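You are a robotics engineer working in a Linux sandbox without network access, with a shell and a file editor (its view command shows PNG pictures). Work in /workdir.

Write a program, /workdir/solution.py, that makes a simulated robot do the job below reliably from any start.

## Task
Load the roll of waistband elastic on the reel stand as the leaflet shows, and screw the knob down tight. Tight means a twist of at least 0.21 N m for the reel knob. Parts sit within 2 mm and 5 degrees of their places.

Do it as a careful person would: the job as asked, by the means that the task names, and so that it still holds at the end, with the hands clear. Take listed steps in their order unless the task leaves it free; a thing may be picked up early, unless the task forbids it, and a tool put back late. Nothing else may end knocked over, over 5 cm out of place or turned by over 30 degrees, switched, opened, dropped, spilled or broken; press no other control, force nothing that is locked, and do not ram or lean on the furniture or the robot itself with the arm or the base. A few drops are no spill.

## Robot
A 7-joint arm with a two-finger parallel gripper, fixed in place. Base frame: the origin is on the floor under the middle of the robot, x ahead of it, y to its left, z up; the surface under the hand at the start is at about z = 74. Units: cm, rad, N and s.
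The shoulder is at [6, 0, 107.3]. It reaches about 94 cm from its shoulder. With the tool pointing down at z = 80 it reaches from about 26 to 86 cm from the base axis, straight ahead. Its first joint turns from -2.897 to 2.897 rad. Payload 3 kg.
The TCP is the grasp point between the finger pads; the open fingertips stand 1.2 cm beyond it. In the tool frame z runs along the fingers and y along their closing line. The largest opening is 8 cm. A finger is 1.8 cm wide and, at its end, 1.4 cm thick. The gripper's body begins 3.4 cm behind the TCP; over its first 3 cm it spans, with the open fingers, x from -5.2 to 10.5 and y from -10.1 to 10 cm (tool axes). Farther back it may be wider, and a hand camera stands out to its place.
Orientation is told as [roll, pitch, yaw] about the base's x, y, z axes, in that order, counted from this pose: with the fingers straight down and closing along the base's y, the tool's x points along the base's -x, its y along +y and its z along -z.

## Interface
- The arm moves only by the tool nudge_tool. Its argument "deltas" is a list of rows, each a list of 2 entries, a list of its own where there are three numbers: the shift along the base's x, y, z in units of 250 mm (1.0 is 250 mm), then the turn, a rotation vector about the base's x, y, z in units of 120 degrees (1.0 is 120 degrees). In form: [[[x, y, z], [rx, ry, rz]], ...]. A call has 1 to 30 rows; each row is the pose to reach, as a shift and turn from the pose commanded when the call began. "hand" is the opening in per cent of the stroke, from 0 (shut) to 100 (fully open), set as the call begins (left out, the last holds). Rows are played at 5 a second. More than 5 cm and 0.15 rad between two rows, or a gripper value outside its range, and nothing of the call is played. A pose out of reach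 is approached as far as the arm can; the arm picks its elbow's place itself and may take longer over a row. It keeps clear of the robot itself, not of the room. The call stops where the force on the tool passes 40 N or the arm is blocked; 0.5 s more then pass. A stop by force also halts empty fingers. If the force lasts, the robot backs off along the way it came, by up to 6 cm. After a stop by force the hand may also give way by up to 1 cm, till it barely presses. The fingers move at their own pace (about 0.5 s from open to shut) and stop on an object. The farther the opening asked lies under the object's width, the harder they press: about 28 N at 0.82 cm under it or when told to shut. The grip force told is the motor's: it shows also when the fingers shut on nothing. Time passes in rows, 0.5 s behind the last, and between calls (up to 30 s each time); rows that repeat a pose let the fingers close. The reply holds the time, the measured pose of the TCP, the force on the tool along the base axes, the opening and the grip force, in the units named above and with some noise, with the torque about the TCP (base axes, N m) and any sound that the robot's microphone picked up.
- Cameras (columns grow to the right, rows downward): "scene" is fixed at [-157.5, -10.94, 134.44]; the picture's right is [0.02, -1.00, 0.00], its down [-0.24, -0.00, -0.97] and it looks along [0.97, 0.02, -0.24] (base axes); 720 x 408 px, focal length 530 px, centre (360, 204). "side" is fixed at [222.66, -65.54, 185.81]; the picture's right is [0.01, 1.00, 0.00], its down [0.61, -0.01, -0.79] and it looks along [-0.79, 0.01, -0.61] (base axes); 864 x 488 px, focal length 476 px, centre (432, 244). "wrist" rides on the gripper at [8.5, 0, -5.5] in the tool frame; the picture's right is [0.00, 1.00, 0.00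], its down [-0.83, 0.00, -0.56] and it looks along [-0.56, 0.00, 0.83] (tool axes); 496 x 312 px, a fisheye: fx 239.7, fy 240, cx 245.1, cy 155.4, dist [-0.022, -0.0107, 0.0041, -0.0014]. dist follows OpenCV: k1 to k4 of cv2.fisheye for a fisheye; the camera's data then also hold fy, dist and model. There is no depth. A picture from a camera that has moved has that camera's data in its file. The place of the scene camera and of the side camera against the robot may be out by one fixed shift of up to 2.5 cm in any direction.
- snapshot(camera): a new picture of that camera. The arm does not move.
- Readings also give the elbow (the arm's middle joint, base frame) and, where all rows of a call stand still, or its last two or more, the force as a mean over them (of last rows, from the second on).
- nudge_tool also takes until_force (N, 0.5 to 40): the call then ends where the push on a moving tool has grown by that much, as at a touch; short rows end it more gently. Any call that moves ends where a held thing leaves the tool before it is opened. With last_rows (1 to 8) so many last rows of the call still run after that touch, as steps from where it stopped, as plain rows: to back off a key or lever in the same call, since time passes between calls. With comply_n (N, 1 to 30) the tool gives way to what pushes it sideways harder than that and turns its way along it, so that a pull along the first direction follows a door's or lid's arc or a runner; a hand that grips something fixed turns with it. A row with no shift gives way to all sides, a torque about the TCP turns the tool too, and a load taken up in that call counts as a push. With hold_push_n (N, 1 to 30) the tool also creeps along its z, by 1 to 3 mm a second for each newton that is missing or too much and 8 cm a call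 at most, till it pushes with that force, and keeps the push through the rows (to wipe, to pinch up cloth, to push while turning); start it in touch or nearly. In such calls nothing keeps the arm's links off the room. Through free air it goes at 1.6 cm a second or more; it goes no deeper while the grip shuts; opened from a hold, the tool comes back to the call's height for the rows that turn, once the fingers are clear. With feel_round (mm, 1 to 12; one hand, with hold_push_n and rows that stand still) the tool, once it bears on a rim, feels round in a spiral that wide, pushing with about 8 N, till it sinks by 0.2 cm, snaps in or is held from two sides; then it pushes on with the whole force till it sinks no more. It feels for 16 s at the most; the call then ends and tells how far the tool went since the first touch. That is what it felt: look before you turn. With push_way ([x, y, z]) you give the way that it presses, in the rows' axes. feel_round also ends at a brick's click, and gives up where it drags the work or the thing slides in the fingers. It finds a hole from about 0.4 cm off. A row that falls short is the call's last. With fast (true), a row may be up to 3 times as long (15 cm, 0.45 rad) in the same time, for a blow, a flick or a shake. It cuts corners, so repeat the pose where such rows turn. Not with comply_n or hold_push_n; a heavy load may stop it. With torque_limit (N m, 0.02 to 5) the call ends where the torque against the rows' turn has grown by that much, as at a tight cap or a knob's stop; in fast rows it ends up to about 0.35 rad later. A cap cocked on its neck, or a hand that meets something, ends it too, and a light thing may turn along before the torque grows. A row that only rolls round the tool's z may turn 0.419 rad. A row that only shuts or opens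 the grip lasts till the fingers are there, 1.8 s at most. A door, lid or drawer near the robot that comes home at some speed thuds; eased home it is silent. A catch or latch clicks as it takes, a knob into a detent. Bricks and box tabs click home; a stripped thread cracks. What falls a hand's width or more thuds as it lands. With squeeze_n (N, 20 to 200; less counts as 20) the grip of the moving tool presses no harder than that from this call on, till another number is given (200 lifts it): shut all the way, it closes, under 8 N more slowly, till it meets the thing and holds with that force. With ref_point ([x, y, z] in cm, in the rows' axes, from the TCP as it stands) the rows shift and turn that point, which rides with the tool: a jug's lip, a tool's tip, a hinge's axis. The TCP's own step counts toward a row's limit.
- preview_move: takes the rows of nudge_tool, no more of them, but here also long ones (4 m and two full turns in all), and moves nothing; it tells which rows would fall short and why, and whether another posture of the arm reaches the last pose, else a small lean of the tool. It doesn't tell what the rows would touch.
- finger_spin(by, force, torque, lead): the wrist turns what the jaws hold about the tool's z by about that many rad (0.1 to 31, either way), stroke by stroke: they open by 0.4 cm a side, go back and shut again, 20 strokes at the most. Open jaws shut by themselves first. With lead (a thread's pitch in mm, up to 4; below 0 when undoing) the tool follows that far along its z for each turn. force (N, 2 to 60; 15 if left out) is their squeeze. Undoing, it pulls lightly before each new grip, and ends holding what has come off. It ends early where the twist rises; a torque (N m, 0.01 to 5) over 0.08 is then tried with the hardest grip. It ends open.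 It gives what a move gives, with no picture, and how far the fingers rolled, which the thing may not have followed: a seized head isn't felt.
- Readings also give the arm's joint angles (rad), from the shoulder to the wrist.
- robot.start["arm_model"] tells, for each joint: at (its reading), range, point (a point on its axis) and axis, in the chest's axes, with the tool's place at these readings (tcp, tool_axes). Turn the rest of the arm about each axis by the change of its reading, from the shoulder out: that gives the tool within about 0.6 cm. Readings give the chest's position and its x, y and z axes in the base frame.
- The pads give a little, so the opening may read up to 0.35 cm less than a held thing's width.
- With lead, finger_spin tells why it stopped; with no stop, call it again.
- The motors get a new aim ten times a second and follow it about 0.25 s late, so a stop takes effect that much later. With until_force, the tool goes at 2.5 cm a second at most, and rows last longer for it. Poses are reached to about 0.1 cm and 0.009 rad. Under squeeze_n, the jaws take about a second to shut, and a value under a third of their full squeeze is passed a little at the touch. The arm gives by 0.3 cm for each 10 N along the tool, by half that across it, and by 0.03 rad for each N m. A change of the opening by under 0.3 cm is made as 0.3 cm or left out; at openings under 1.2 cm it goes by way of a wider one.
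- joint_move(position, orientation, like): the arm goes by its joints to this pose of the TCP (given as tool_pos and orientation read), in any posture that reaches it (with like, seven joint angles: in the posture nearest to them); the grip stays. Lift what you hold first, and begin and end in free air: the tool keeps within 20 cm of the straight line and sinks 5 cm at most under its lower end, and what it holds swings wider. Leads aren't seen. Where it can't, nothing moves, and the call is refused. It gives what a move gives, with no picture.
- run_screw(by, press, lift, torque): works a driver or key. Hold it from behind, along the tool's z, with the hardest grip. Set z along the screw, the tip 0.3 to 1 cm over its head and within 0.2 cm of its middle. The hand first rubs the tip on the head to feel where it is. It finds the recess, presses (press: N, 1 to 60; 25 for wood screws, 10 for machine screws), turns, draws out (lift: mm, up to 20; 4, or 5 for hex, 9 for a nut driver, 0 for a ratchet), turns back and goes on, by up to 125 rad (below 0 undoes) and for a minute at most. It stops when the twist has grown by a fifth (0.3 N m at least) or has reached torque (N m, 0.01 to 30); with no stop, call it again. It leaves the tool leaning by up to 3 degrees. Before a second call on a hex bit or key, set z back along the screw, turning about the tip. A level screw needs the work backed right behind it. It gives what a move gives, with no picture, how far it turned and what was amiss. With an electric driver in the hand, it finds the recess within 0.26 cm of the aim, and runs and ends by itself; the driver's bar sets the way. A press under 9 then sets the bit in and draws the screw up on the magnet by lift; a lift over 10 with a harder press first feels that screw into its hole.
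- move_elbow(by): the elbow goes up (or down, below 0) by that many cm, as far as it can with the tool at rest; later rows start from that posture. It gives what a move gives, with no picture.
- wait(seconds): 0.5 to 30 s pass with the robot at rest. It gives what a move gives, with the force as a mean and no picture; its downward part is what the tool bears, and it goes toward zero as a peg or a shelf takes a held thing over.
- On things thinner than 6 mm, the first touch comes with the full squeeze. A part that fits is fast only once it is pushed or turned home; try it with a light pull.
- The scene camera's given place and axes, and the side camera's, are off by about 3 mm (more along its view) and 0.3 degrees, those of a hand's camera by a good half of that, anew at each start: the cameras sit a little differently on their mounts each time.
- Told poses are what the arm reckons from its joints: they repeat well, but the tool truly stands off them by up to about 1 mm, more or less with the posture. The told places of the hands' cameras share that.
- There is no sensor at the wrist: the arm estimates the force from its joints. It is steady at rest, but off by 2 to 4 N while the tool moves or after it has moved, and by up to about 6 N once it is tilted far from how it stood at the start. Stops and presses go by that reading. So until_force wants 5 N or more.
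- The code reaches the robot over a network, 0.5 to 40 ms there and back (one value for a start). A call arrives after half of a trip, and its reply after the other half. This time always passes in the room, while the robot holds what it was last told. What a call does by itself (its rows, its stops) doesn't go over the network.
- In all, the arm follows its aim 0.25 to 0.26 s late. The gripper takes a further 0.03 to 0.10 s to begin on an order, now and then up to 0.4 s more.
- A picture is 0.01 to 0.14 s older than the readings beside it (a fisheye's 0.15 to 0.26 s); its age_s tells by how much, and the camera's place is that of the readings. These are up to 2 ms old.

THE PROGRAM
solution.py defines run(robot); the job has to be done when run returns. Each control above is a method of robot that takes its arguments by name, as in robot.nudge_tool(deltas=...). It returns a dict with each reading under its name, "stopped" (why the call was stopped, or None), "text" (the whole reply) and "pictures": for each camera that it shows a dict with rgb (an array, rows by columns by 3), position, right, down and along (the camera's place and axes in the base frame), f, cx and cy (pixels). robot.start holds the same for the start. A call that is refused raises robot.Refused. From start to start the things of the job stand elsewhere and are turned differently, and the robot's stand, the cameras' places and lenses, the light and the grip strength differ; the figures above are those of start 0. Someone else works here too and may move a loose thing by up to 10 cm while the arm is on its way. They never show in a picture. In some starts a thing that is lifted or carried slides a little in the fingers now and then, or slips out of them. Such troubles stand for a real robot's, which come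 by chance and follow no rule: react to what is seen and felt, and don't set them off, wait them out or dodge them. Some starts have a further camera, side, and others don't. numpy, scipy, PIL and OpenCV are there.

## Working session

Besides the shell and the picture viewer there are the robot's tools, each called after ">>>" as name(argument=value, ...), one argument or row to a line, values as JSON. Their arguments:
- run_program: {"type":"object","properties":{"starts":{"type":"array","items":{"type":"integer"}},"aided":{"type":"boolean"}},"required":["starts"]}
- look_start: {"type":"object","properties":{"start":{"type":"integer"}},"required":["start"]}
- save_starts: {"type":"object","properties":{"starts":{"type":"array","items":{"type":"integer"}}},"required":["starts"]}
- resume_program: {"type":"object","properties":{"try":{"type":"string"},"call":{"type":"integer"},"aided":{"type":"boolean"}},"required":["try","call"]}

Start 0 reads:
clock: 0.0
tool_pos: [-14.26, 36.57, 111.39]
orientation: [0.0, -0.002, 0.0]
force: [0.0, 0.0, 0.0]
torque: [0.0, 0.0, 0.0]
finger_gap: 8.0
grasp_force: 0.0
joint angles: [0.962, -0.764, 0.911, 2.36, 0.593, 1.354, 1.569]
elbow: [-9.79, -11.19, 133.61]
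chest position: [-0.01, 0.0, 107.3]
chest axes: [[1.0, -0.0002, 0.0], [0.0002, 1.0, 0.0], [0.0, 0.0, 1.0]]
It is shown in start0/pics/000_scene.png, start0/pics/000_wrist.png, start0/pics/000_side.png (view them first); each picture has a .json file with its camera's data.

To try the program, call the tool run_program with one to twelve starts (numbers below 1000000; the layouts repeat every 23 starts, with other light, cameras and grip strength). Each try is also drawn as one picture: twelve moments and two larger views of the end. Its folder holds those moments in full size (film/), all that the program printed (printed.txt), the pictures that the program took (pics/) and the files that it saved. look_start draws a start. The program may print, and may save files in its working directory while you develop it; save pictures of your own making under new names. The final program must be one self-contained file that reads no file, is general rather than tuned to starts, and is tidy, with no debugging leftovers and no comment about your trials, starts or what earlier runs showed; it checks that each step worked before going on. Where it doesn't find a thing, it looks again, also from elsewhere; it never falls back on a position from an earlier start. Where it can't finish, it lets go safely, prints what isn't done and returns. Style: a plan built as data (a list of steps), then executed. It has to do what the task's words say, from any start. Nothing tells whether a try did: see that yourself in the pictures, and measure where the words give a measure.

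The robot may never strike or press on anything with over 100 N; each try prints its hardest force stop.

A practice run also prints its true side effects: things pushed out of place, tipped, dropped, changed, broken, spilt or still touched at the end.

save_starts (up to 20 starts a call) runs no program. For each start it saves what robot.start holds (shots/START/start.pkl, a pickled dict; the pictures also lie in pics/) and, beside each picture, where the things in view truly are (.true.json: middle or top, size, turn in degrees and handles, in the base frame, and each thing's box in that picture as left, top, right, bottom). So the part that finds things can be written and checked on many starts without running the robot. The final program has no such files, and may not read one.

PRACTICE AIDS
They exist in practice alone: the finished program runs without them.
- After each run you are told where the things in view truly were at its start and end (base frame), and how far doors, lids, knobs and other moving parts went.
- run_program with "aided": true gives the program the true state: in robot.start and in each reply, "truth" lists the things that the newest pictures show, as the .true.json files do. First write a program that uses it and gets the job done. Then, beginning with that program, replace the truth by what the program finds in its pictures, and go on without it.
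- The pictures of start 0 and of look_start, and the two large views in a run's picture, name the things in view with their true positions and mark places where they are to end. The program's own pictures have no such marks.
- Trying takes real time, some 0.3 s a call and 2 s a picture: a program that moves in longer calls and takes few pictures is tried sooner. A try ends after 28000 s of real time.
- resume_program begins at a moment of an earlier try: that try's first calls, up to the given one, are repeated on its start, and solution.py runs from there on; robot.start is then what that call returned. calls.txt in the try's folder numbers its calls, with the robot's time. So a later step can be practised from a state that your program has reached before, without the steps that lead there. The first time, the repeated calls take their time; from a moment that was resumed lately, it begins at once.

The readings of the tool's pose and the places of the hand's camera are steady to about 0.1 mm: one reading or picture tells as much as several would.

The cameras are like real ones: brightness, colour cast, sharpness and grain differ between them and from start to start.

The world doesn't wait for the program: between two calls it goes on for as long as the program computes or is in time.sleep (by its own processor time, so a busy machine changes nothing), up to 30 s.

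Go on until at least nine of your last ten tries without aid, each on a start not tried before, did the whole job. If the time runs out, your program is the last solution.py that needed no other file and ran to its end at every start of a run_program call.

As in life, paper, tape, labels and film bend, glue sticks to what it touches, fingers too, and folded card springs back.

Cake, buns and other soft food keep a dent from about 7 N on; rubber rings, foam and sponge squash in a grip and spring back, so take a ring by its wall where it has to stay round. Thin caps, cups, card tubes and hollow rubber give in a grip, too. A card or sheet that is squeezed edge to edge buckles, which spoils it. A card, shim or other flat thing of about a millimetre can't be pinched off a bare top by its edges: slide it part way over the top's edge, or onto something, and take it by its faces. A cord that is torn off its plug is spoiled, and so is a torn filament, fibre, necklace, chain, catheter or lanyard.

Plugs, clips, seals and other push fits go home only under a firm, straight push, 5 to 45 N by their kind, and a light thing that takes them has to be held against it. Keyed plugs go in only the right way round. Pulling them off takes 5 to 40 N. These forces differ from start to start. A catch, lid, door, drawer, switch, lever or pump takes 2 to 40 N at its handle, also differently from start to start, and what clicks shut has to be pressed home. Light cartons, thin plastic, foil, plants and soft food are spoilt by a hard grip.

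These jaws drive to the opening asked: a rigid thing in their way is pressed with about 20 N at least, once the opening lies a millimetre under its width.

```bash
cd /workdir; ls -laR . | head -50; cat start0/pics/*.json; nproc; free -g; python3 -c "import numpy, scipy, cv2, PIL; print(numpy.__version__, scipy.__version__, cv2.__version__, PIL.__version__)"
```

```text
.:
total 16
drwxr-xr-x  4 agent agent 4096 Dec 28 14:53 .
drwxr-xr-x 22 root  root  4096 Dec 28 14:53 ..
drwxr-xr-x  2 agent agent 4096 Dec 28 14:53 pics
drwxr-xr-x  3 agent agent 4096 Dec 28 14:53 start0

./pics:
total 8
drwxr-xr-x 2 agent agent 4096 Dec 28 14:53 .
drwxr-xr-x 4 agent agent 4096 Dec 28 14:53 ..

./start0:
total 12
drwxr-xr-x 3 agent agent 4096 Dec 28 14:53 .
drwxr-xr-x 4 agent agent 4096 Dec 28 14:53 ..
drwxr-xr-x 2 agent agent 4096 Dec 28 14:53 pics

./start0/pics:
total 1288
drwxr-xr-x 2 agent agent   4096 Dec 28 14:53 .
drwxr-xr-x 3 agent agent   4096 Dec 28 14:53 ..
-rw-r--r-- 1 agent agent    197 Jan  1  1970 000_scene.json
-rw-r--r-- 1 agent agent 437119 Jan  1  1970 000_scene.png
-rw-r--r-- 1 agent agent    197 Jan  1  1970 000_side.json
-rw-r--r-- 1 agent agent 606231 Jan  1  1970 000_side.png
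-rw-r--r-- 1 agent agent    270 Jan  1  1970 000_wrist.json
-rw-r--r-- 1 agent agent 246147 Jan  1  1970 000_wrist.png
{"position": [-157.5, -10.94, 134.44], "right": [0.0202, -0.9998, 0.0], "down": [-0.244, -0.0049, -0.9698], "along": [0.9696, 0.0196, -0.2441], "f": 529.5, "cx": 360.0, "cy": 204.0, "age_s": 0.105}{"position": [222.66, -65.54, 185.81], "right": [0.0111, 0.9999, 0.0], "down": [0.6102, -0.0068, -0.7922], "along": [-0.7922, 0.0088, -0.6102], "f": 475.7, "cx": 432.0, "cy": 244.0, "age_s": 0.107}{"position": [-22.82, 36.51, 116.84], "right": [0.001, 1.0, 0.0015], "down": [0.8268, -0.0017, 0.5625], "along": [0.5625, 0.0007, -0.8268], "f": 239.7, "cx": 245.1, "cy": 155.4, "fy": 240.0, "dist": [-0.022, -0.0107, 0.0041, -0.0014], "model": "fisheye", "age_s": 0.186}2
               total        used        free      shared  buff/cache   available
Mem:               3           0           3           0           0           3
Swap:              0           0           0
2.3.5 1.16.1 4.12.0 12.3.0
```

View /workdir/start0/pics/000_scene.png

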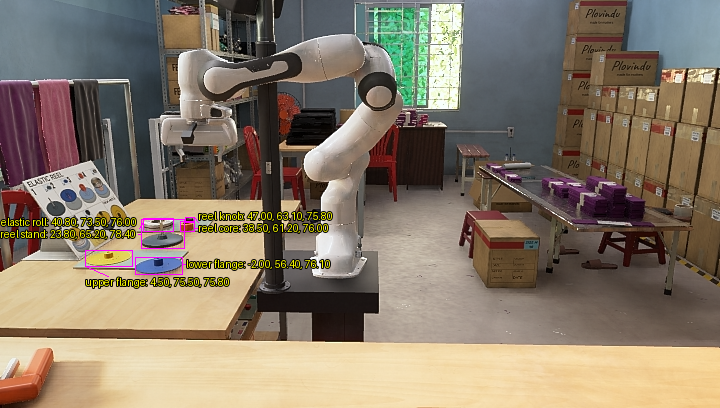

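View /workdir/start0/pics/000_wrist.png

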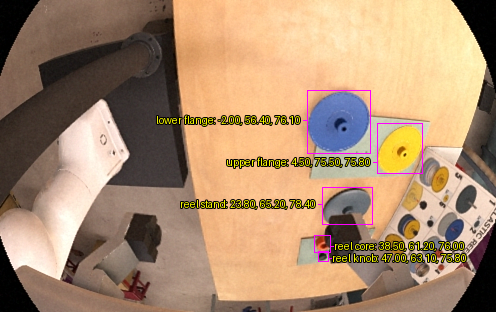

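View /workdir/start0/pics/000_side.png

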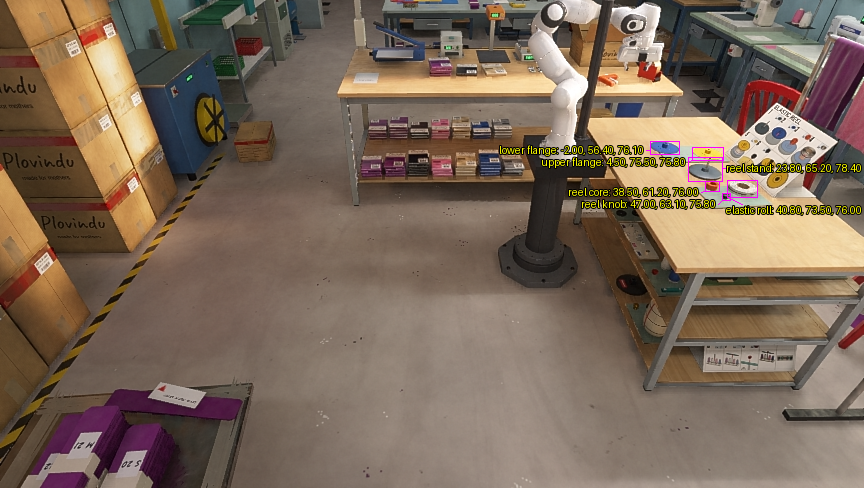

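>>> save_starts(
  starts=[0,1,2,3,4,5,6,7,8,9,10,11,12,13,14,15,16,17,18,19],
)

```text
shots/0: start.pkl, pics/000_scene.true.json, pics/000_wrist.true.json, pics/000_side.true.json
shots/1: start.pkl, pics/000_scene.true.json, pics/000_wrist.true.json, pics/000_side.true.json
shots/2: start.pkl, pics/000_scene.true.json, pics/000_wrist.true.json, pics/000_side.true.json
shots/3: start.pkl, pics/000_scene.true.json, pics/000_wrist.true.json, pics/000_side.true.json
shots/4: start.pkl, pics/000_scene.true.json, pics/000_wrist.true.json, pics/000_side.true.json
shots/5: start.pkl, pics/000_scene.true.json, pics/000_wrist.true.json, pics/000_side.true.json
shots/6: start.pkl, pics/000_scene.true.json, pics/000_wrist.true.json, pics/000_side.true.json
shots/7: start.pkl, pics/000_scene.true.json, pics/000_wrist.true.json, pics/000_side.true.json
shots/8: start.pkl, pics/000_scene.true.json, pics/000_wrist.true.json, pics/000_side.true.json
shots/9: start.pkl, pics/000_scene.true.json, pics/000_wrist.true.json, pics/000_side.true.json
shots/10: start.pkl, pics/000_scene.true.json, pics/000_wrist.true.json, pics/000_side.true.json
shots/11: start.pkl, pics/000_scene.true.json, pics/000_wrist.true.json, pics/000_side.true.json
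shots/12: start.pkl, pics/000_scene.true.json, pics/000_wrist.true.json, pics/000_side.true.json
shots/13: start.pkl, pics/000_scene.true.json, pics/000_wrist.true.json, pics/000_side.true.json
shots/14: start.pkl, pics/000_scene.true.json, pics/000_wrist.true.json, pics/000_side.true.json
shots/15: start.pkl, pics/000_scene.true.json, pics/000_wrist.true.json, pics/000_side.true.json
shots/16: start.pkl, pics/000_scene.true.json, pics/000_wrist.true.json, pics/000_side.true.json
shots/17: start.pkl, pics/000_scene.true.json, pics/000_wrist.true.json, pics/000_side.true.json
shots/18: start.pkl, pics/000_scene.true.json, pics/000_wrist.true.json, pics/000_side.true.json
shots/19: start.pkl, pics/000_scene.true.json, pics/000_wrist.true.json, pics/000_side.true.json
```

>>> look_start(
  start=1,
)

```text
clock: 0.0
tool_pos: [-18.93, 44.67, 109.26]
orientation: [0.0, 0.0, 0.002]
force: [0.0, 0.0, 0.0]
torque: [0.0, 0.0, 0.0]
finger_gap: 8.01
grasp_force: 0.0
joint angles: [0.333, -1.213, 1.208, 2.058, 1.082, 1.7, 1.316]
elbow: [-23.52, -1.99, 121.13]
chest position: [0.01, -0.01, 107.29]
chest axes: [[1.0, -0.0002, 0.0], [0.0002, 1.0, 0.0], [0.0, 0.0, 1.0]]
pictures: runs/002_start1/pics/000_scene.png, runs/002_start1/pics/000_wrist.png, runs/002_start1/pics/000_side.png
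```

>>> save_starts(
  starts=[20,21,22,23,24,25,26,27,28,29,30,31,32,33,34,35,36,37,38,39],
)

```text
shots/20: start.pkl, pics/000_scene.true.json, pics/000_wrist.true.json, pics/000_side.true.json
shots/21: start.pkl, pics/000_scene.true.json, pics/000_wrist.true.json, pics/000_side.true.json
shots/22: start.pkl, pics/000_scene.true.json, pics/000_wrist.true.json, pics/000_side.true.json
shots/23: start.pkl, pics/000_scene.true.json, pics/000_wrist.true.json, pics/000_side.true.json
shots/24: start.pkl, pics/000_scene.true.json, pics/000_wrist.true.json, pics/000_side.true.json
shots/25: start.pkl, pics/000_scene.true.json, pics/000_wrist.true.json, pics/000_side.true.json
shots/26: start.pkl, pics/000_scene.true.json, pics/000_wrist.true.json, pics/000_side.true.json
shots/27: start.pkl, pics/000_scene.true.json, pics/000_wrist.true.json, pics/000_side.true.json
shots/28: start.pkl, pics/000_scene.true.json, pics/000_wrist.true.json, pics/000_side.true.json
shots/29: start.pkl, pics/000_scene.true.json, pics/000_wrist.true.json, pics/000_side.true.json
shots/30: start.pkl, pics/000_scene.true.json, pics/000_wrist.true.json, pics/000_side.true.json
shots/31: start.pkl, pics/000_scene.true.json, pics/000_wrist.true.json, pics/000_side.true.json
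shots/32: start.pkl, pics/000_scene.true.json, pics/000_wrist.true.json, pics/000_side.true.json
shots/33: start.pkl, pics/000_scene.true.json, pics/000_wrist.true.json, pics/000_side.true.json
shots/34: start.pkl, pics/000_scene.true.json, pics/000_wrist.true.json, pics/000_side.true.json
shots/35: start.pkl, pics/000_scene.true.json, pics/000_wrist.true.json, pics/000_side.true.json
shots/36: start.pkl, pics/000_scene.true.json, pics/000_wrist.true.json, pics/000_side.true.json
shots/37: start.pkl, pics/000_scene.true.json, pics/000_wrist.true.json, pics/000_side.true.json
shots/38: start.pkl, pics/000_scene.true.json, pics/000_wrist.true.json, pics/000_side.true.json
shots/39: start.pkl, pics/000_scene.true.json, pics/000_wrist.true.json, pics/000_side.true.json
```

```bash
cd /workdir; ls shots/0 shots/0/pics; cat shots/0/pics/000_wrist.true.json; echo; cat shots/0/pics/000_scene.true.json; echo; python3 -c "
import pickle
d=pickle.load(open('shots/0/start.pkl','rb'))
for k,v in d.items():
    if k=='pictures':
        for c,p in v.items(): print(c,{a:(b if a!='rgb' else b.shape) for a,b in p.items()})
    else: print(k,repr(v))
"
```

```text
shots/0:
pics
start.pkl

shots/0/pics:
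000_scene.json
000_scene.png
000_scene.true.json
000_side.json
000_side.png
000_side.true.json
000_wrist.json
000_wrist.png
000_wrist.true.json
{"time_s": 0.0, "things": [{"name": "reel stand", "centre": [23.8, 65.2, 78.4], "size": [14.4, 14.4, 8.8], "yaw": -11.0, "tilt": 0, "foot_top_z": [74.0, 82.8], "box": [322, 187, 372, 224]}, {"name": "lower flange", "centre": [-2.0, 56.4, 76.1], "size": [14.0, 14.0, 2.6], "yaw": -128.0, "tilt": 0, "foot_top_z": [74.8, 77.4], "box": [307, 90, 370, 153]}, {"name": "reel core", "centre": [38.5, 61.2, 76.0], "size": [5.0, 5.0, 2.5], "yaw": 166.0, "tilt": 0, "foot_top_z": [74.8, 77.3], "box": [314, 235, 330, 252]}, {"name": "elastic roll", "centre": [40.8, 73.5, 76.0], "size": [11.1, 11.1, 2.5], "yaw": -87.0, "tilt": 0, "foot_top_z": [74.8, 77.3]}, {"name": "upper flange", "centre": [4.5, 75.5, 75.8], "size": [14.0, 14.0, 2.1], "yaw": 0.0, "tilt": 0, "foot_top_z": [74.8, 76.9], "box": [377, 123, 422, 173]}, {"name": "reel knob", "centre": [47.0, 63.1, 75.8], "size": [3.2, 3.2, 2.1], "yaw": -144.0, "tilt": 0, "foot_top_z": [74.8, 76.9], "box": [318, 251, 328, 261]}]}
{"time_s": 0.0, "things": [{"name": "reel stand", "centre": [23.8, 65.2, 78.4], "size": [14.4, 14.4, 8.8], "yaw": -11.0, "tilt": 0, "foot_top_z": [74.0, 82.8], "box": [141, 219, 184, 248]}, {"name": "lower flange", "centre": [-2.0, 56.4, 76.1], "size": [14.0, 14.0, 2.6], "yaw": -128.0, "tilt": 0, "foot_top_z": [74.8, 77.4], "box": [135, 257, 182, 274]}, {"name": "reel core", "centre": [38.5, 61.2, 76.0], "size": [5.0, 5.0, 2.5], "yaw": 166.0, "tilt": 0, "foot_top_z": [74.8, 77.3], "box": [180, 221, 194, 231]}, {"name": "elastic roll", "centre": [40.8, 73.5, 76.0], "size": [11.1, 11.1, 2.5], "yaw": -87.0, "tilt": 0, "foot_top_z": [74.8, 77.3], "box": [143, 218, 173, 231]}, {"name":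 "upper flange", "centre": [4.5, 75.5, 75.8], "size": [14.0, 14.0, 2.1], "yaw": 0.0, "tilt": 0, "foot_top_z": [74.8, 76.9], "box": [85, 250, 132, 266]}, {"name": "reel knob", "centre": [47.0, 63.1, 75.8], "size": [3.2, 3.2, 2.1], "yaw": -144.0, "tilt": 0, "foot_top_z": [74.8, 76.9], "box": [185, 217, 194, 222]}]}
stopped None
text 'clock: 0.0\ntool_pos: [-14.26, 36.57, 111.39]\norientation: [0.0, -0.002, 0.0]\nforce: [0.0, 0.0, 0.0]\ntorque: [0.0, 0.0, 0.0]\nfinger_gap: 8.0\ngrasp_force: 0.0\njoint angles: [0.962, -0.764, 0.911, 2.36, 0.593, 1.354, 1.569]\nelbow: [-9.79, -11.19, 133.61]\nchest position: [-0.01, 0.0, 107.3]\nchest axes: [[1.0, -0.0002, 0.0], [0.0002, 1.0, 0.0], [0.0, 0.0, 1.0]]'
clock 0.0
tool_pos [-14.26, 36.57, 111.39]
orientation [0.0, -0.002, 0.0]
force [0.0, 0.0, 0.0]
torque [0.0, 0.0, 0.0]
finger_gap 8.0
grasp_force 0.0
joint angles [0.962, -0.764, 0.911, 2.36, 0.593, 1.354, 1.569]
elbow [-9.79, -11.19, 133.61]
chest position [-0.01, 0.0, 107.3]
chest axes [[1.0, -0.0002, 0.0], [0.0002, 1.0, 0.0], [0.0, 0.0, 1.0]]
scene {'position': array([-157.5 ,  -10.94,  134.44]), 'right': array([ 0.0202, -0.9998,  0.    ]), 'down': array([-0.244 , -0.0049, -0.9698]), 'along': array([ 0.9696,  0.0196, -0.2441]), 'f': 529.5, 'cx': 360.0, 'cy': 204.0, 'age_s': 0.105, 'rgb': (408, 720, 3)}
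wrist {'position': array([-22.82,  36.51, 116.84]), 'right': array([0.001 , 1.    , 0.0015]), 'down': array([ 0.8268, -0.0017,  0.5625]), 'along': array([ 5.625e-01,  7.000e-04, -8.268e-01]), 'f': 239.7, 'cx': 245.1, 'cy': 155.4, 'fy': 240.0, 'dist': array([-0.022 , -0.0107,  0.0041, -0.0014]), 'model': 'fisheye', 'age_s': 0.186, 'rgb': (312, 496, 3)}
side {'position': array([222.66, -65.54, 185.81]), 'right': array([0.0111, 0.9999, 0.    ]), 'down': array([ 0.6102, -0.0068, -0.7922]), 'along': array([-0.7922,  0.0088, -0.6102]), 'f': 475.7, 'cx': 432.0, 'cy': 244.0, 'age_s': 0.107, 'rgb': (488, 864, 3)}
arm_model {'at': [0.96203, -0.76376, 0.91176, 2.35916, 0.59289, 1.3549, 1.56888], 'range': [[-2.86234, 2.86234], [-1.72788, 1.72788], [-2.86234, 2.86234], [0.10472, 3.03687], [-2.86234, 2.86234], [-0.57596, 3.12414], [-3.64774, 2.07694]], 'point': [[6.0, 0.0, 0.0], [6.0, 0.0, 0.0], [-6.5, -17.93, 22.82], [-9.76, -11.21, 26.32], [-14.32, 27.77, 24.79], [-14.32, 27.77, 24.79], [-14.29, 36.58, 14.1]], 'axis': [[0.0, 0.0, 1.0], [-0.8204, 0.5718, 0.0], [-0.3955, -0.5674, 0.7223], [-0.8289, -0.1183, -0.5467], [0.0015, 0.9769, -0.2136], [-1.0, 0.0013, -0.0011], [0.0011, 0.0006, -1.0]], 'slides': [False, False, False, False, False, False, False], 'tcp': [-14.28, 36.59, 4.1], 'tool_axes': [[-1.0, -0.0006, -0.0011], [-0.0006, 1.0, 0.0006], [0.0011, 0.0006, -1.0]]}
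```

```bash
cd /workdir; cat > tab.py <<'EOF'
import pickle, json, glob, numpy as np
for s in range(40):
    d=pickle.load(open(f'shots/{s}/start.pkl','rb'))
    th={}
    for f in glob.glob(f'shots/{s}/pics/*.true.json'):
        for t in json.load(open(f))['things']: th[t['name']]=t
    print(s, 'tcp',d['tool_pos'], d['orientation'], 'chest',d['chest position'], list(d['pictures']), 'q',d['joint angles'])
    for n,t in th.items(): print('     ',n,t['centre'],t['size'],t['yaw'],t['tilt'],t['foot_top_z'], 'r=%.1f'%np.hypot(t['centre'][0]-6,t['centre'][1]))
EOF
python3 tab.py | head -170
```

```text
0 tcp [-14.26, 36.57, 111.39] [0.0, -0.002, 0.0] chest [-0.01, 0.0, 107.3] ['scene', 'wrist', 'side'] q [0.962, -0.764, 0.911, 2.36, 0.593, 1.354, 1.569]
      reel stand [23.8, 65.2, 78.4] [14.4, 14.4, 8.8] -11.0 0 [74.0, 82.8] r=67.6
      lower flange [-2.0, 56.4, 76.1] [14.0, 14.0, 2.6] -128.0 0 [74.8, 77.4] r=57.0
      reel core [38.5, 61.2, 76.0] [5.0, 5.0, 2.5] 166.0 0 [74.8, 77.3] r=69.3
      elastic roll [40.8, 73.5, 76.0] [11.1, 11.1, 2.5] -87.0 0 [74.8, 77.3] r=81.3
      upper flange [4.5, 75.5, 75.8] [14.0, 14.0, 2.1] 0.0 0 [74.8, 76.9] r=75.5
      reel knob [47.0, 63.1, 75.8] [3.2, 3.2, 2.1] -144.0 0 [74.8, 76.9] r=75.3
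1 tcp [-18.93, 44.67, 109.26] [0.0, 0.0, 0.002] chest [0.01, -0.01, 107.29] ['scene', 'wrist', 'side'] q [0.333, -1.213, 1.208, 2.058, 1.082, 1.7, 1.316]
      reel stand [24.4, 69.8, 78.4] [14.4, 14.4, 8.8] 0.0 0 [74.0, 82.8] r=72.2
      lower flange [-2.5, 60.8, 76.1] [14.0, 14.0, 2.6] 42.0 0 [74.8, 77.4] r=61.4
      reel core [39.3, 67.0, 76.0] [5.0, 5.0, 2.5] 121.0 0 [74.8, 77.3] r=74.8
      elastic roll [41.2, 80.5, 76.0] [11.1, 11.1, 2.5] 25.0 0 [74.8, 77.3] r=87.9
      upper flange [4.5, 80.5, 75.8] [14.0, 14.0, 2.1] 0.0 0 [74.8, 76.9] r=80.5
      reel knob [47.6, 65.9, 75.8] [3.2, 3.2, 2.1] -177.0 0 [74.8, 76.9] r=77.9
2 tcp [39.22, -20.65, 106.88] [0.002, 0.002, 0.0] chest [0.0, -0.0, 107.3] ['scene', 'wrist', 'side'] q [-0.215, -0.503, -0.318, 2.555, -0.173, 1.075, -0.412]
      reel stand [63.9, -25.1, 78.4] [14.4, 14.4, 8.8] -94.0 0 [74.0, 82.8] r=63.1
      lower flange [59.5, -4.5, 76.1] [14.0, 14.0, 2.6] -90.0 0 [74.8, 77.4] r=53.7
      reel core [58.5, -41.0, 76.0] [5.0, 5.0, 2.5] -90.0 0 [74.8, 77.3] r=66.6
      elastic roll [73.0, -54.1, 75.9] [11.1, 11.1, 2.5] 166.0 7 [73.8, 78.0] r=86.1
      upper flange [75.5, -4.5, 75.8] [14.0, 14.0, 2.1] -90.0 0 [74.8, 76.9] r=69.6
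      reel knob [60.4, -48.5, 75.8] [3.2, 3.2, 2.1] 8.0 0 [74.8, 76.9] r=72.9
3 tcp [48.13, 5.99, 104.07] [0.0, 0.0, 0.0] chest [0.0, -0.0, 107.3] ['scene', 'wrist', 'side'] q [0.127, -0.332, 0.014, 2.508, 0.005, 0.965, 0.138]
      reel stand [58.6, -23.5, 78.4] [14.4, 14.4, 8.8] -97.0 0 [74.0, 82.8] r=57.6
      lower flange [52.5, 3.9, 76.1] [14.0, 14.0, 2.6] -94.0 0 [74.8, 77.4] r=46.7
      reel core [54.8, -38.4, 76.0] [5.0, 5.0, 2.5] 67.0 0 [74.8, 77.3] r=62.1
      elastic roll [66.1, -51.3, 76.0] [11.1, 11.1, 2.5] -72.0 0 [74.8, 77.3] r=79.0
      upper flange [70.5, -4.5, 75.8] [14.0, 14.0, 2.1] -90.0 0 [74.8, 76.9] r=64.7
      reel knob [53.0, -46.8, 75.8] [3.2, 3.2, 2.1] -93.0 0 [74.8, 76.9] r=66.3
      flange board [62.5, -4.5, 74.4] [17.0, 31.0, 0.8] -90.0 0 [74.0, 74.8] r=56.7
4 tcp [39.83, 9.89, 110.45] [0.002, 0.0, 0.002] chest [0.0, 0.0, 107.29] ['scene', 'wrist', 'side'] q [0.267, -0.642, 0.014, 2.588, 0.01, 1.196, 0.274]
      reel stand [63.4, -32.1, 78.4] [14.4, 14.4, 8.8] -89.0 0 [74.0, 82.8] r=65.8
      lower flange [50.9, -10.4, 76.1] [14.0, 14.0, 2.6] -97.0 0 [74.8, 77.4] r=46.1
      reel core [53.4, -47.8, 76.0] [5.0, 5.0, 2.5] -92.0 0 [74.8, 77.3] r=67.3
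      elastic roll [70.1, -60.3, 76.0] [11.1, 11.1, 2.5] -30.0 0 [74.8, 77.3] r=88.0
      upper flange [69.4, -6.6, 75.8] [14.0, 14.0, 2.1] -88.0 0 [74.8, 76.9] r=63.7
      reel knob [53.6, -57.6, 75.8] [3.2, 3.2, 2.1] -89.0 0 [74.8, 76.9] r=74.7
5 tcp [40.45, -28.16, 107.75] [0.002, 0.002, 0.0] chest [-0.0, 0.0, 107.29] ['scene', 'wrist', 'side'] q [0.208, -0.466, -0.817, 2.375, -0.368, 1.127, -0.389]
      reel stand [63.7, -24.6, 78.4] [14.4, 14.4, 8.8] -84.0 0 [74.0, 82.8] r=62.7
      lower flange [50.4, -2.8, 76.1] [14.0, 14.0, 2.6] -72.0 0 [74.8, 77.4] r=44.5
      reel core [53.5, -41.0, 76.0] [5.0, 5.0, 2.5] -90.0 0 [74.8, 77.3] r=62.7
      elastic roll [69.5, -46.6, 76.0] [11.1, 11.1, 2.5] -68.0 0 [74.8, 77.3] r=78.8
      upper flange [70.5, -4.5, 75.8] [14.0, 14.0, 2.1] -90.0 0 [74.8, 76.9] r=64.7
      reel knob [53.5, -49.0, 75.8] [3.2, 3.2, 2.1] -90.0 0 [74.8, 76.9] r=68.2
      elastic board [61.0, -44.5, 74.4] [17.0, 26.0, 0.8] -90.0 0 [74.0, 74.8] r=70.7
6 tcp [12.07, 50.25, 104.78] [0.0, 0.0, 0.0] chest [-0.01, -0.0, 107.3] ['scene', 'wrist', 'side'] q [1.335, -0.098, 0.113, 2.246, 0.014, 0.993, 1.44]
      reel stand [30.0, 67.7, 78.4] [14.4, 14.4, 8.8] -11.0 0 [74.0, 82.8] r=71.8
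      lower flange [9.5, 59.5, 76.1] [14.0, 14.0, 2.6] 0.0 0 [74.8, 77.4] r=59.6
      reel core [46.0, 59.7, 76.0] [5.0, 5.0, 2.5] -49.0 0 [74.8, 77.3] r=71.9
      elastic roll [57.0, 71.6, 76.0] [11.1, 11.1, 2.5] 168.0 0 [74.8, 77.3] r=87.9
      upper flange [9.5, 75.5, 75.8] [14.0, 14.0, 2.1] 0.0 0 [74.8, 76.9] r=75.6
      reel knob [54.0, 58.5, 75.8] [3.2, 3.2, 2.1] 0.0 0 [74.8, 76.9] r=75.7
      flange board [9.5, 67.5, 74.4] [17.0, 31.0, 0.8] 0.0 0 [74.0, 74.8] r=67.6
7 tcp [35.38, 33.04, 108.5] [0.0, 0.0, -0.002] chest [0.01, 0.01, 107.3] ['scene', 'wrist', 'side'] q [0.843, -0.328, 0.0, 2.386, 0.0, 1.084, 0.845]
      reel stand [27.8, 64.9, 78.4] [14.4, 14.4, 8.8] 1.0 0 [74.0, 82.8] r=68.5
      lower flange [9.1, 56.7, 76.1] [14.0, 14.0, 2.6] 172.0 0 [74.8, 77.4] r=56.8
      reel core [43.5, 60.6, 76.0] [5.0, 5.0, 2.5] -71.0 0 [74.8, 77.3] r=71.3
      elastic roll [57.2, 71.9, 76.0] [11.1, 11.1, 2.5] 171.0 0 [74.8, 77.3] r=88.3
      upper flange [9.5, 75.5, 75.8] [14.0, 14.0, 2.1] 0.0 0 [74.8, 76.9] r=75.6
      reel knob [51.8, 60.9, 75.8] [3.2, 3.2, 2.1] 63.0 0 [74.8, 76.9] r=76.2
8 tcp [49.87, -1.05, 110.88] [0.0, -0.002, 0.0] chest [-0.02, -0.0, 107.3] ['scene', 'wrist', 'side'] q [-0.005, -0.358, -0.016, 2.351, -0.007, 1.147, -0.019]
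      reel stand [62.8, -34.9, 78.4] [14.4, 14.4, 8.8] -82.0 0 [74.0, 82.8] r=66.7
      lower flange [54.5, -14.5, 76.1] [14.0, 14.0, 2.6] -90.0 0 [74.8, 77.4] r=50.6
      reel core [53.3, -51.4, 76.0] [5.0, 5.0, 2.5] -92.0 0 [74.8, 77.3] r=69.9
      elastic roll [64.0, -62.5, 76.0] [11.1, 11.1, 2.5] -162.0 0 [74.8, 77.3] r=85.3
      upper flange [70.5, -14.5, 75.8] [14.0, 14.0, 2.1] -90.0 0 [74.8, 76.9] r=66.1
      reel knob [53.0, -59.4, 75.8] [3.2, 3.2, 2.1] -92.0 0 [74.8, 76.9] r=75.7
      flange board [62.5, -14.5, 74.4] [17.0, 31.0, 0.8] -90.0 0 [74.0, 74.8] r=58.3
9 tcp [4.54, 39.78, 108.49] [0.0, 0.0, 0.0] chest [-0.0, 0.01, 107.29] ['scene', 'wrist', 'side'] q [1.157, -0.515, 0.41, 2.506, 0.22, 1.124, 1.422]
      reel stand [24.0, 61.3, 78.4] [14.4, 14.4, 8.8] -168.0 0 [74.0, 82.8] r=63.9
      lower flange [-2.2, 56.2, 76.1] [14.0, 14.0, 2.6] 68.0 0 [74.8, 77.4] r=56.8
      reel core [40.8, 60.4, 76.0] [5.0, 5.0, 2.5] -4.0 0 [74.8, 77.3] r=69.7
      elastic roll [53.1, 73.3, 76.0] [11.1, 11.1, 2.5] -6.0 0 [74.8, 77.3] r=87.1
      upper flange [4.5, 75.5, 75.8] [14.0, 14.0, 2.1] 0.0 0 [74.8, 76.9] r=75.5
      reel knob [40.7, 68.1, 75.8] [3.2, 3.2, 2.1] -10.0 0 [74.8, 76.9] r=76.4
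      flange board [4.5, 67.5, 74.4] [17.0, 31.0, 0.8] 0.0 0 [74.0, 74.8] r=67.5
10 tcp [-17.13, 45.38, 111.37] [0.0, 0.0, 0.002] chest [0.0, 0.01, 107.29] ['scene', 'wrist', 'side'] q [0.29, -1.197, 1.173, 2.028, 1.056, 1.735, 1.283]
      reel stand [23.4, 74.8, 78.4] [14.4, 14.4, 8.8] -10.0 0 [74.0, 82.8] r=76.8
      lower flange [2.5, 61.8, 76.1] [14.0, 14.0, 2.6] 145.0 0 [74.8, 77.4] r=61.9
      reel core [38.6, 63.4, 76.0] [5.0, 5.0, 2.5] 165.0 0 [74.8, 77.3] r=71.3
      elastic roll [50.6, 74.5, 76.0] [11.1, 11.1, 2.5] -27.0 0 [74.8, 77.3] r=86.8
      upper flange [3.5, 80.5, 75.8] [14.0, 14.0, 2.1] 1.0 0 [74.8, 76.9] r=80.5
      reel knob [49.0, 63.5, 75.8] [3.2, 3.2, 2.1] 0.0 0 [74.8, 76.9] r=76.7
11 tcp [40.53, -1.18, 103.62] [-0.002, 0.0, -0.002] chest [0.02, 0.02, 107.3] ['scene', 'wrist', 'side'] q [-0.023, -0.6, -0.012, 2.738, -0.009, 1.004, -0.026]
      reel stand [64.1, -35.9, 78.4] [14.4, 14.4, 8.8] -92.0 0 [74.0, 82.8] r=68.3
      lower flange [51.5, -7.1, 76.1] [14.0, 14.0, 2.6] -151.0 0 [74.8, 77.4] r=46.1
      reel core [53.5, -51.0, 76.0] [5.0, 5.0, 2.5] -90.0 0 [74.8, 77.3] r=69.7
      elastic roll [72.5, -58.0, 76.0] [11.1, 11.1, 2.5] -85.0 0 [74.8, 77.3] r=88.2
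      upper flange [70.5, -12.8, 75.8] [14.0, 14.0, 2.1] -90.0 0 [74.8, 76.9] r=65.8
      reel knob [53.6, -57.5, 75.8] [3.2, 3.2, 2.1] 78.0 0 [74.8, 76.9] r=74.6
      flange board [62.5, -12.8, 74.4] [17.0, 31.0, 0.8] -90.0 0 [74.0, 74.8] r=57.9
12 tcp [54.63, 6.54, 104.0] [0.0, 0.0, -0.002] chest [-0.01, 0.0, 107.3] ['scene', 'wrist', 'side'] q [0.127, -0.133, 0.007, 2.309, 0.002, 0.965, 0.134]
      reel stand [62.5, -28.5, 78.4] [14.4, 14.4, 8.8] -83.0 0 [74.0, 82.8] r=63.3
      lower flange [53.1, -1.4, 76.1] [14.0, 14.0, 2.6] -80.0 0 [74.8, 77.4] r=47.1
      reel core [53.2, -43.1, 76.0] [5.0, 5.0, 2.5] 79.0 0 [74.8, 77.3] r=63.9
      elastic roll [68.4, -57.3, 76.0] [11.1, 11.1, 2.5] 97.0 0 [74.8, 77.3] r=84.7
      upper flange [70.5, -9.5, 75.8] [14.0, 14.0, 2.1] -90.0 0 [74.8, 76.9] r=65.2
      reel knob [56.7, -53.3, 75.8] [3.2, 3.2, 2.1] -54.0 0 [74.8, 76.9] r=73.6
      flange board [62.5, -9.5, 74.4] [17.0, 31.0, 0.8] -90.0 0 [74.0, 74.8] r=57.3
13 tcp [54.72, -6.32, 104.63] [0.0, 0.0, 0.0] chest [-0.0, 0.0, 107.3] ['scene', 'wrist', 'side'] q [0.255, -0.15, -0.375, 2.297, -0.065, 0.986, -0.079]
      reel stand [64.8, -40.4, 78.4] [14.4, 14.4, 8.8] -168.0 0 [74.0, 82.8] r=71.3
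      lower flange [54.5, -19.5, 76.1] [14.0, 14.0, 2.6] -90.0 0 [74.8, 77.4] r=52.3
      reel core [53.8, -55.6, 76.0] [5.0, 5.0, 2.5] -90.0 0 [74.8, 77.3] r=73.3
      elastic roll [70.4, -61.1, 76.0] [11.1, 11.1, 2.5] -58.0 0 [74.8, 77.3] r=88.8
      upper flange [70.5, -19.5, 75.8] [14.0, 14.0, 2.1] -90.0 0 [74.8, 76.9] r=67.4
      reel knob [55.3, -63.7, 75.8] [3.2, 3.2, 2.1] -53.0 0 [74.8, 76.9] r=80.5
      flange board [62.5, -19.5, 74.4] [17.0, 31.0, 0.8] -90.0 0 [74.0, 74.8] r=59.8
14 tcp [31.72, -28.5, 108.29] [0.0, 0.0, 0.0] chest [-0.0, 0.04, 107.29] ['scene', 'wrist', 'side'] q [-0.305, -0.585, -0.48, 2.545, -0.284, 1.143, -0.593]
      reel stand [62.6, -39.1, 78.4] [14.4, 14.4, 8.8] -102.0 0 [74.0, 82.8] r=68.8
      lower flange [50.8, -20.7, 76.1] [14.0, 14.0, 2.6] -171.0 0 [74.8, 77.4] r=49.4
      reel core [53.5, -56.0, 76.0] [5.0, 5.0, 2.5] -90.0 0 [74.8, 77.3] r=73.4
      elastic roll [71.4, -56.1, 76.0] [11.1, 11.1, 2.5] 82.0 0 [74.8, 77.3] r=86.2
      upper flange [70.5, -19.5, 75.8] [14.0, 14.0, 2.1] -90.0 0 [74.8, 76.9] r=67.4
      reel knob [53.5, -64.0, 75.8] [3.2, 3.2, 2.1] -90.0 0 [74.8, 76.9] r=79.7
15 tcp [32.27, -26.72, 111.01] [0.0, 0.0, 0.0] chest [0.0, 0.0, 107.31] ['scene', 'wrist', 'side'] q [-0.569, -0.579, -0.195, 2.52, -0.115, 1.196, -0.691]
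      reel stand [58.4, -32.7, 78.4] [14.4, 14.4, 8.8] -89.0 0 [74.0, 82.8] r=61.8
      lower flange [51.6, -5.5, 76.0] [14.0, 14.0, 2.6] -24.0 6 [73.8, 78.3] r=45.9
      reel core [56.3, -49.8, 76.0] [5.0, 5.0, 2.5] -98.0 0 [74.8, 77.3] r=70.8
      elastic roll [67.1, -61.7, 76.0] [11.1, 11.1, 2.5] -133.0 0 [74.8, 77.3] r=86.8
      upper flange [70.5, -11.5, 75.8] [14.0, 14.0, 2.1] -5.0 0 [74.8, 76.9] r=65.5
      reel knob [63.5, -47.5, 75.8] [3.2, 3.2, 2.1] -129.0 0 [74.8, 76.9] r=74.6
16 tcp [40.7, 5.32, 104.83] [0.0, 0.0, -0.002] chest [0.0, 0.0, 107.32] ['scene', 'wrist', 'side'] q [0.127, -0.595, 0.024, 2.704, 0.016, 1.033, 0.14]
      reel stand [63.9, -20.2, 78.4] [14.4, 14.4, 8.8] 168.0 0 [74.0, 82.8] r=61.3
      lower flange [50.8, 8.6, 76.1] [14.0, 14.0, 2.6] -70.0 0 [74.8, 77.4] r=45.6
      reel core [54.6, -36.8, 76.0] [5.0, 5.0, 2.5] 0.0 0 [74.8, 77.3] r=61.0
      elastic roll [69.1, -47.4, 76.0] [11.1, 11.1, 2.5] 51.0 0 [74.8, 77.3] r=78.9
      upper flange [71.0, -1.5, 75.8] [14.0, 14.0, 2.1] 93.0 0 [74.8, 76.9] r=65.0
      reel knob [53.5, -44.0, 75.8] [3.2, 3.2, 2.1] -90.0 0 [74.8, 76.9] r=64.7
      flange board [62.5, 0.5, 74.4] [17.0, 31.0, 0.8] -90.0 0 [74.0, 74.8] r=56.5
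17 tcp [49.97, 5.92, 104.39] [0.0, 0.0, 0.0] chest [-0.0, 0.01, 107.3] ['scene', 'wrist', 'side'] q [0.11, -0.279, 0.024, 2.45, 0.007, 0.972, 0.127]
      reel stand [61.3, -29.7, 78.4] [14.4, 14.4, 8.8] -150.0 0 [74.0, 82.8] r=62.8
      lower flange [51.3, -3.6, 76.1] [14.0, 14.0, 2.6] -167.0 0 [74.8, 77.4] r=45.4
      reel core [53.5, -46.0, 76.0] [5.0, 5.0, 2.5] -90.0 0 [74.8, 77.3] r=66.1
      elastic roll [65.5, -54.6, 76.0] [11.1, 11.1, 2.5] -78.0 0 [74.8, 77.3] r=80.8
      upper flange [70.5, -9.5, 75.8] [14.0, 14.0, 2.1] -90.0 0 [74.8, 76.9] r=65.2
      reel knob [53.5, -54.0, 75.8] [3.2, 3.2, 2.1] -90.0 0 [74.8, 76.9] r=71.9
      flange board [62.5, -9.5, 74.4] [17.0, 31.0, 0.8] -90.0 0 [74.0, 74.8] r=57.3
18 tcp [31.69, -27.94, 99.57] [-0.002, 0.0, -0.002] chest [0.02, 0.0, 107.31] ['scene', 'wrist', 'side'] q [-0.803, -0.412, -0.024, 2.707, -0.014, 0.845, -0.815]
      reel stand [64.6, -34.5, 78.4] [14.4, 14.4, 8.8] 149.0 0 [74.0, 82.8] r=68.0
      lower flange [51.0, -7.4, 76.1] [14.0, 14.0, 2.6] 122.0 0 [74.8, 77.4] r=45.6
      reel core [53.5, -51.0, 76.0] [5.0, 5.0, 2.5] -90.0 0 [74.8, 77.3] r=69.7
      elastic roll [63.9, -61.5, 76.0] [11.1, 11.1, 2.5] 176.0 0 [74.8, 77.3] r=84.5
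      upper flange [70.1, -6.0, 75.8] [14.0, 14.0, 2.1] 2.0 0 [74.8, 76.9] r=64.4
      reel knob [53.5, -59.0, 75.8] [3.2, 3.2, 2.1] -90.0 0 [74.8, 76.9] r=75.7
      flange board [61.6, -14.1, 74.4] [17.0, 31.0, 0.8] -88.0 0 [74.0, 74.8] r=57.4
19 tcp [44.79, -24.74, 100.73] [0.0, 0.0, 0.0] chest [0.0, -0.0, 107.28] ['scene', 'wrist', 'side'] q [0.405, -0.307, -0.955, 2.44, -0.318, 0.909, -0.328]
      reel stand [58.3, -25.6, 78.4] [14.4, 14.4, 8.8] -91.0 0 [74.0, 82.8] r=58.2
      lower flange [50.4, -5.6, 76.1] [14.0, 14.0, 2.6] 17.0 0 [74.8, 77.4] r=44.8
      reel core [53.5, -41.0, 76.0] [5.0, 5.0, 2.5] -90.0 0 [74.8, 77.3] r=62.7
      elastic roll [67.9, -42.2, 76.0] [11.1, 11.1, 2.5] 74.0 0 [74.8, 77.3] r=74.9
      upper flange [70.9, 4.5, 75.8] [14.0, 14.0, 2.1] -84.0 6 [73.9, 77.7] r=65.1
      reel knob [53.5, -49.0, 75.8] [3.2, 3.2, 2.1] -90.0 0 [74.8, 76.9] r=68.2
      elastic board [61.0, -44.5, 74.4] [17.0, 26.0, 0.8] -90.0 0 [74.0, 74.8] r=70.7
      flange board [62.5, -4.5, 74.4] [17.0, 31.0, 0.8] -90.0 0 [74.0, 74.8] r=56.7
20 tcp [44.35, -19.66, 109.97] [0.0, 0.0, 0.0] chest [0.02, -0.01, 107.3] ['scene', 'wrist', 'side'] q [-0.087, -0.401, -0.351, 2.388, -0.148, 1.136, -0.351]
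      reel stand [60.3, -24.1, 78.4] [14.4, 14.4, 8.8] -83.0 0 [74.0, 82.8] r=59.4
      lower flange [50.5, 3.7, 76.1] [14.0, 14.0, 2.6] -19.0 0 [74.8, 77.4] r=44.7
      reel core [53.5, -41.0, 76.0] [5.0, 5.0, 2.5] -90.0 0 [74.8, 77.3] r=62.7
      elastic roll [69.5, -51.2, 76.0] [11.1, 11.1, 2.5] -175.0 0 [74.8, 77.3] r=81.6
      upper flange [70.5, -4.5, 75.8] [14.0, 14.0, 2.1] -90.0 0 [74.8, 76.9] r=64.7
      reel knob [53.5, -49.0, 75.8] [3.2, 3.2, 2.1] -90.0 0 [74.8, 76.9] r=68.2
      flange board [62.5, -4.5, 74.4] [17.0, 31.0, 0.8] -90.0 0 [74.0, 74.8] r=56.7
21 tcp [38.93, -7.8, 107.46] [0.0, 0.0, -0.002] chest [0.0, -0.02, 107.31] ['scene', 'wrist', 'side'] q [-0.208, -0.672, -0.023, 2.686, -0.016, 1.127, -0.218]
      reel stand [59.7, -26.3, 78.4] [14.4, 14.4, 8.8] -92.0 0 [74.0, 82.8] r=59.8
      lower flange [51.3, 0.8, 76.1] [14.0, 14.0, 2.6] 177.0 0 [74.8, 77.4] r=45.3
      reel core [54.0, -40.8, 76.0] [5.0, 5.0, 2.5] -89.0 0 [74.8, 77.3] r=63.0
      elastic roll [71.5, -44.3, 76.0] [11.1, 11.1, 2.5] -104.0 0 [74.8, 77.3] r=79.1
      upper flange [68.9, 4.2, 75.8] [14.0, 14.0, 2.1] -97.0 7 [73.9, 77.8] r=63.0
      reel knob [60.4, -39.8, 75.8] [3.2, 3.2, 2.1] -168.0 0 [74.8, 76.9] r=67.4
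      flange board [62.5, -4.5, 74.4] [17.0, 31.0, 0.8] -90.0 0 [74.0, 74.8] r=56.7
22 tcp [44.96, -18.16, 106.53] [0.0, 0.002, 0.002] chest [0.01, -0.01, 107.28] ['scene', 'wrist', 'side'] q [-0.077, -0.368, -0.339, 2.452, -0.14, 1.044, -0.326]Traceback (most recent call last):
  File "/workdir/tab.py", line 8, in <module>
    for n,t in th.items(): print('     ',n,t['centre'],t['size'],t['yaw'],t['tilt'],t['foot_top_z'], 'r=%.1f'%np.hypot(t['centre'][0]-6,t['centre'][1]))
                           ~~~~~^^^^^^^^^^^^^^^^^^^^^^^^^^^^^^^^^^^^^^^^^^^^^^^^^^^^^^^^^^^^^^^^^^^^^^^^^^^^^^^^^^^^^^^^^^^^^^^^^^^^^^^^^^^^^^^^^^^^^^^^
BrokenPipeError: [Errno 32] Broken pipe
```

```bash
cd /workdir; python3 -c "
from PIL import Image
import numpy as np
ims=[Image.open(f'shots/{s}/pics/000_wrist.png').convert('RGB') for s in range(24)]
for k in range(2):
    W=Image.new('RGB',(496*3,312*4))
    for i in range(12): W.paste(ims[k*12+i].resize((496,312)),((i%3)*496,(i//3)*312))
    W.save(f'/tmp/w{k}.png')
print(set(i.size for i in ims))
"
```

```text
{(496, 312)}
```

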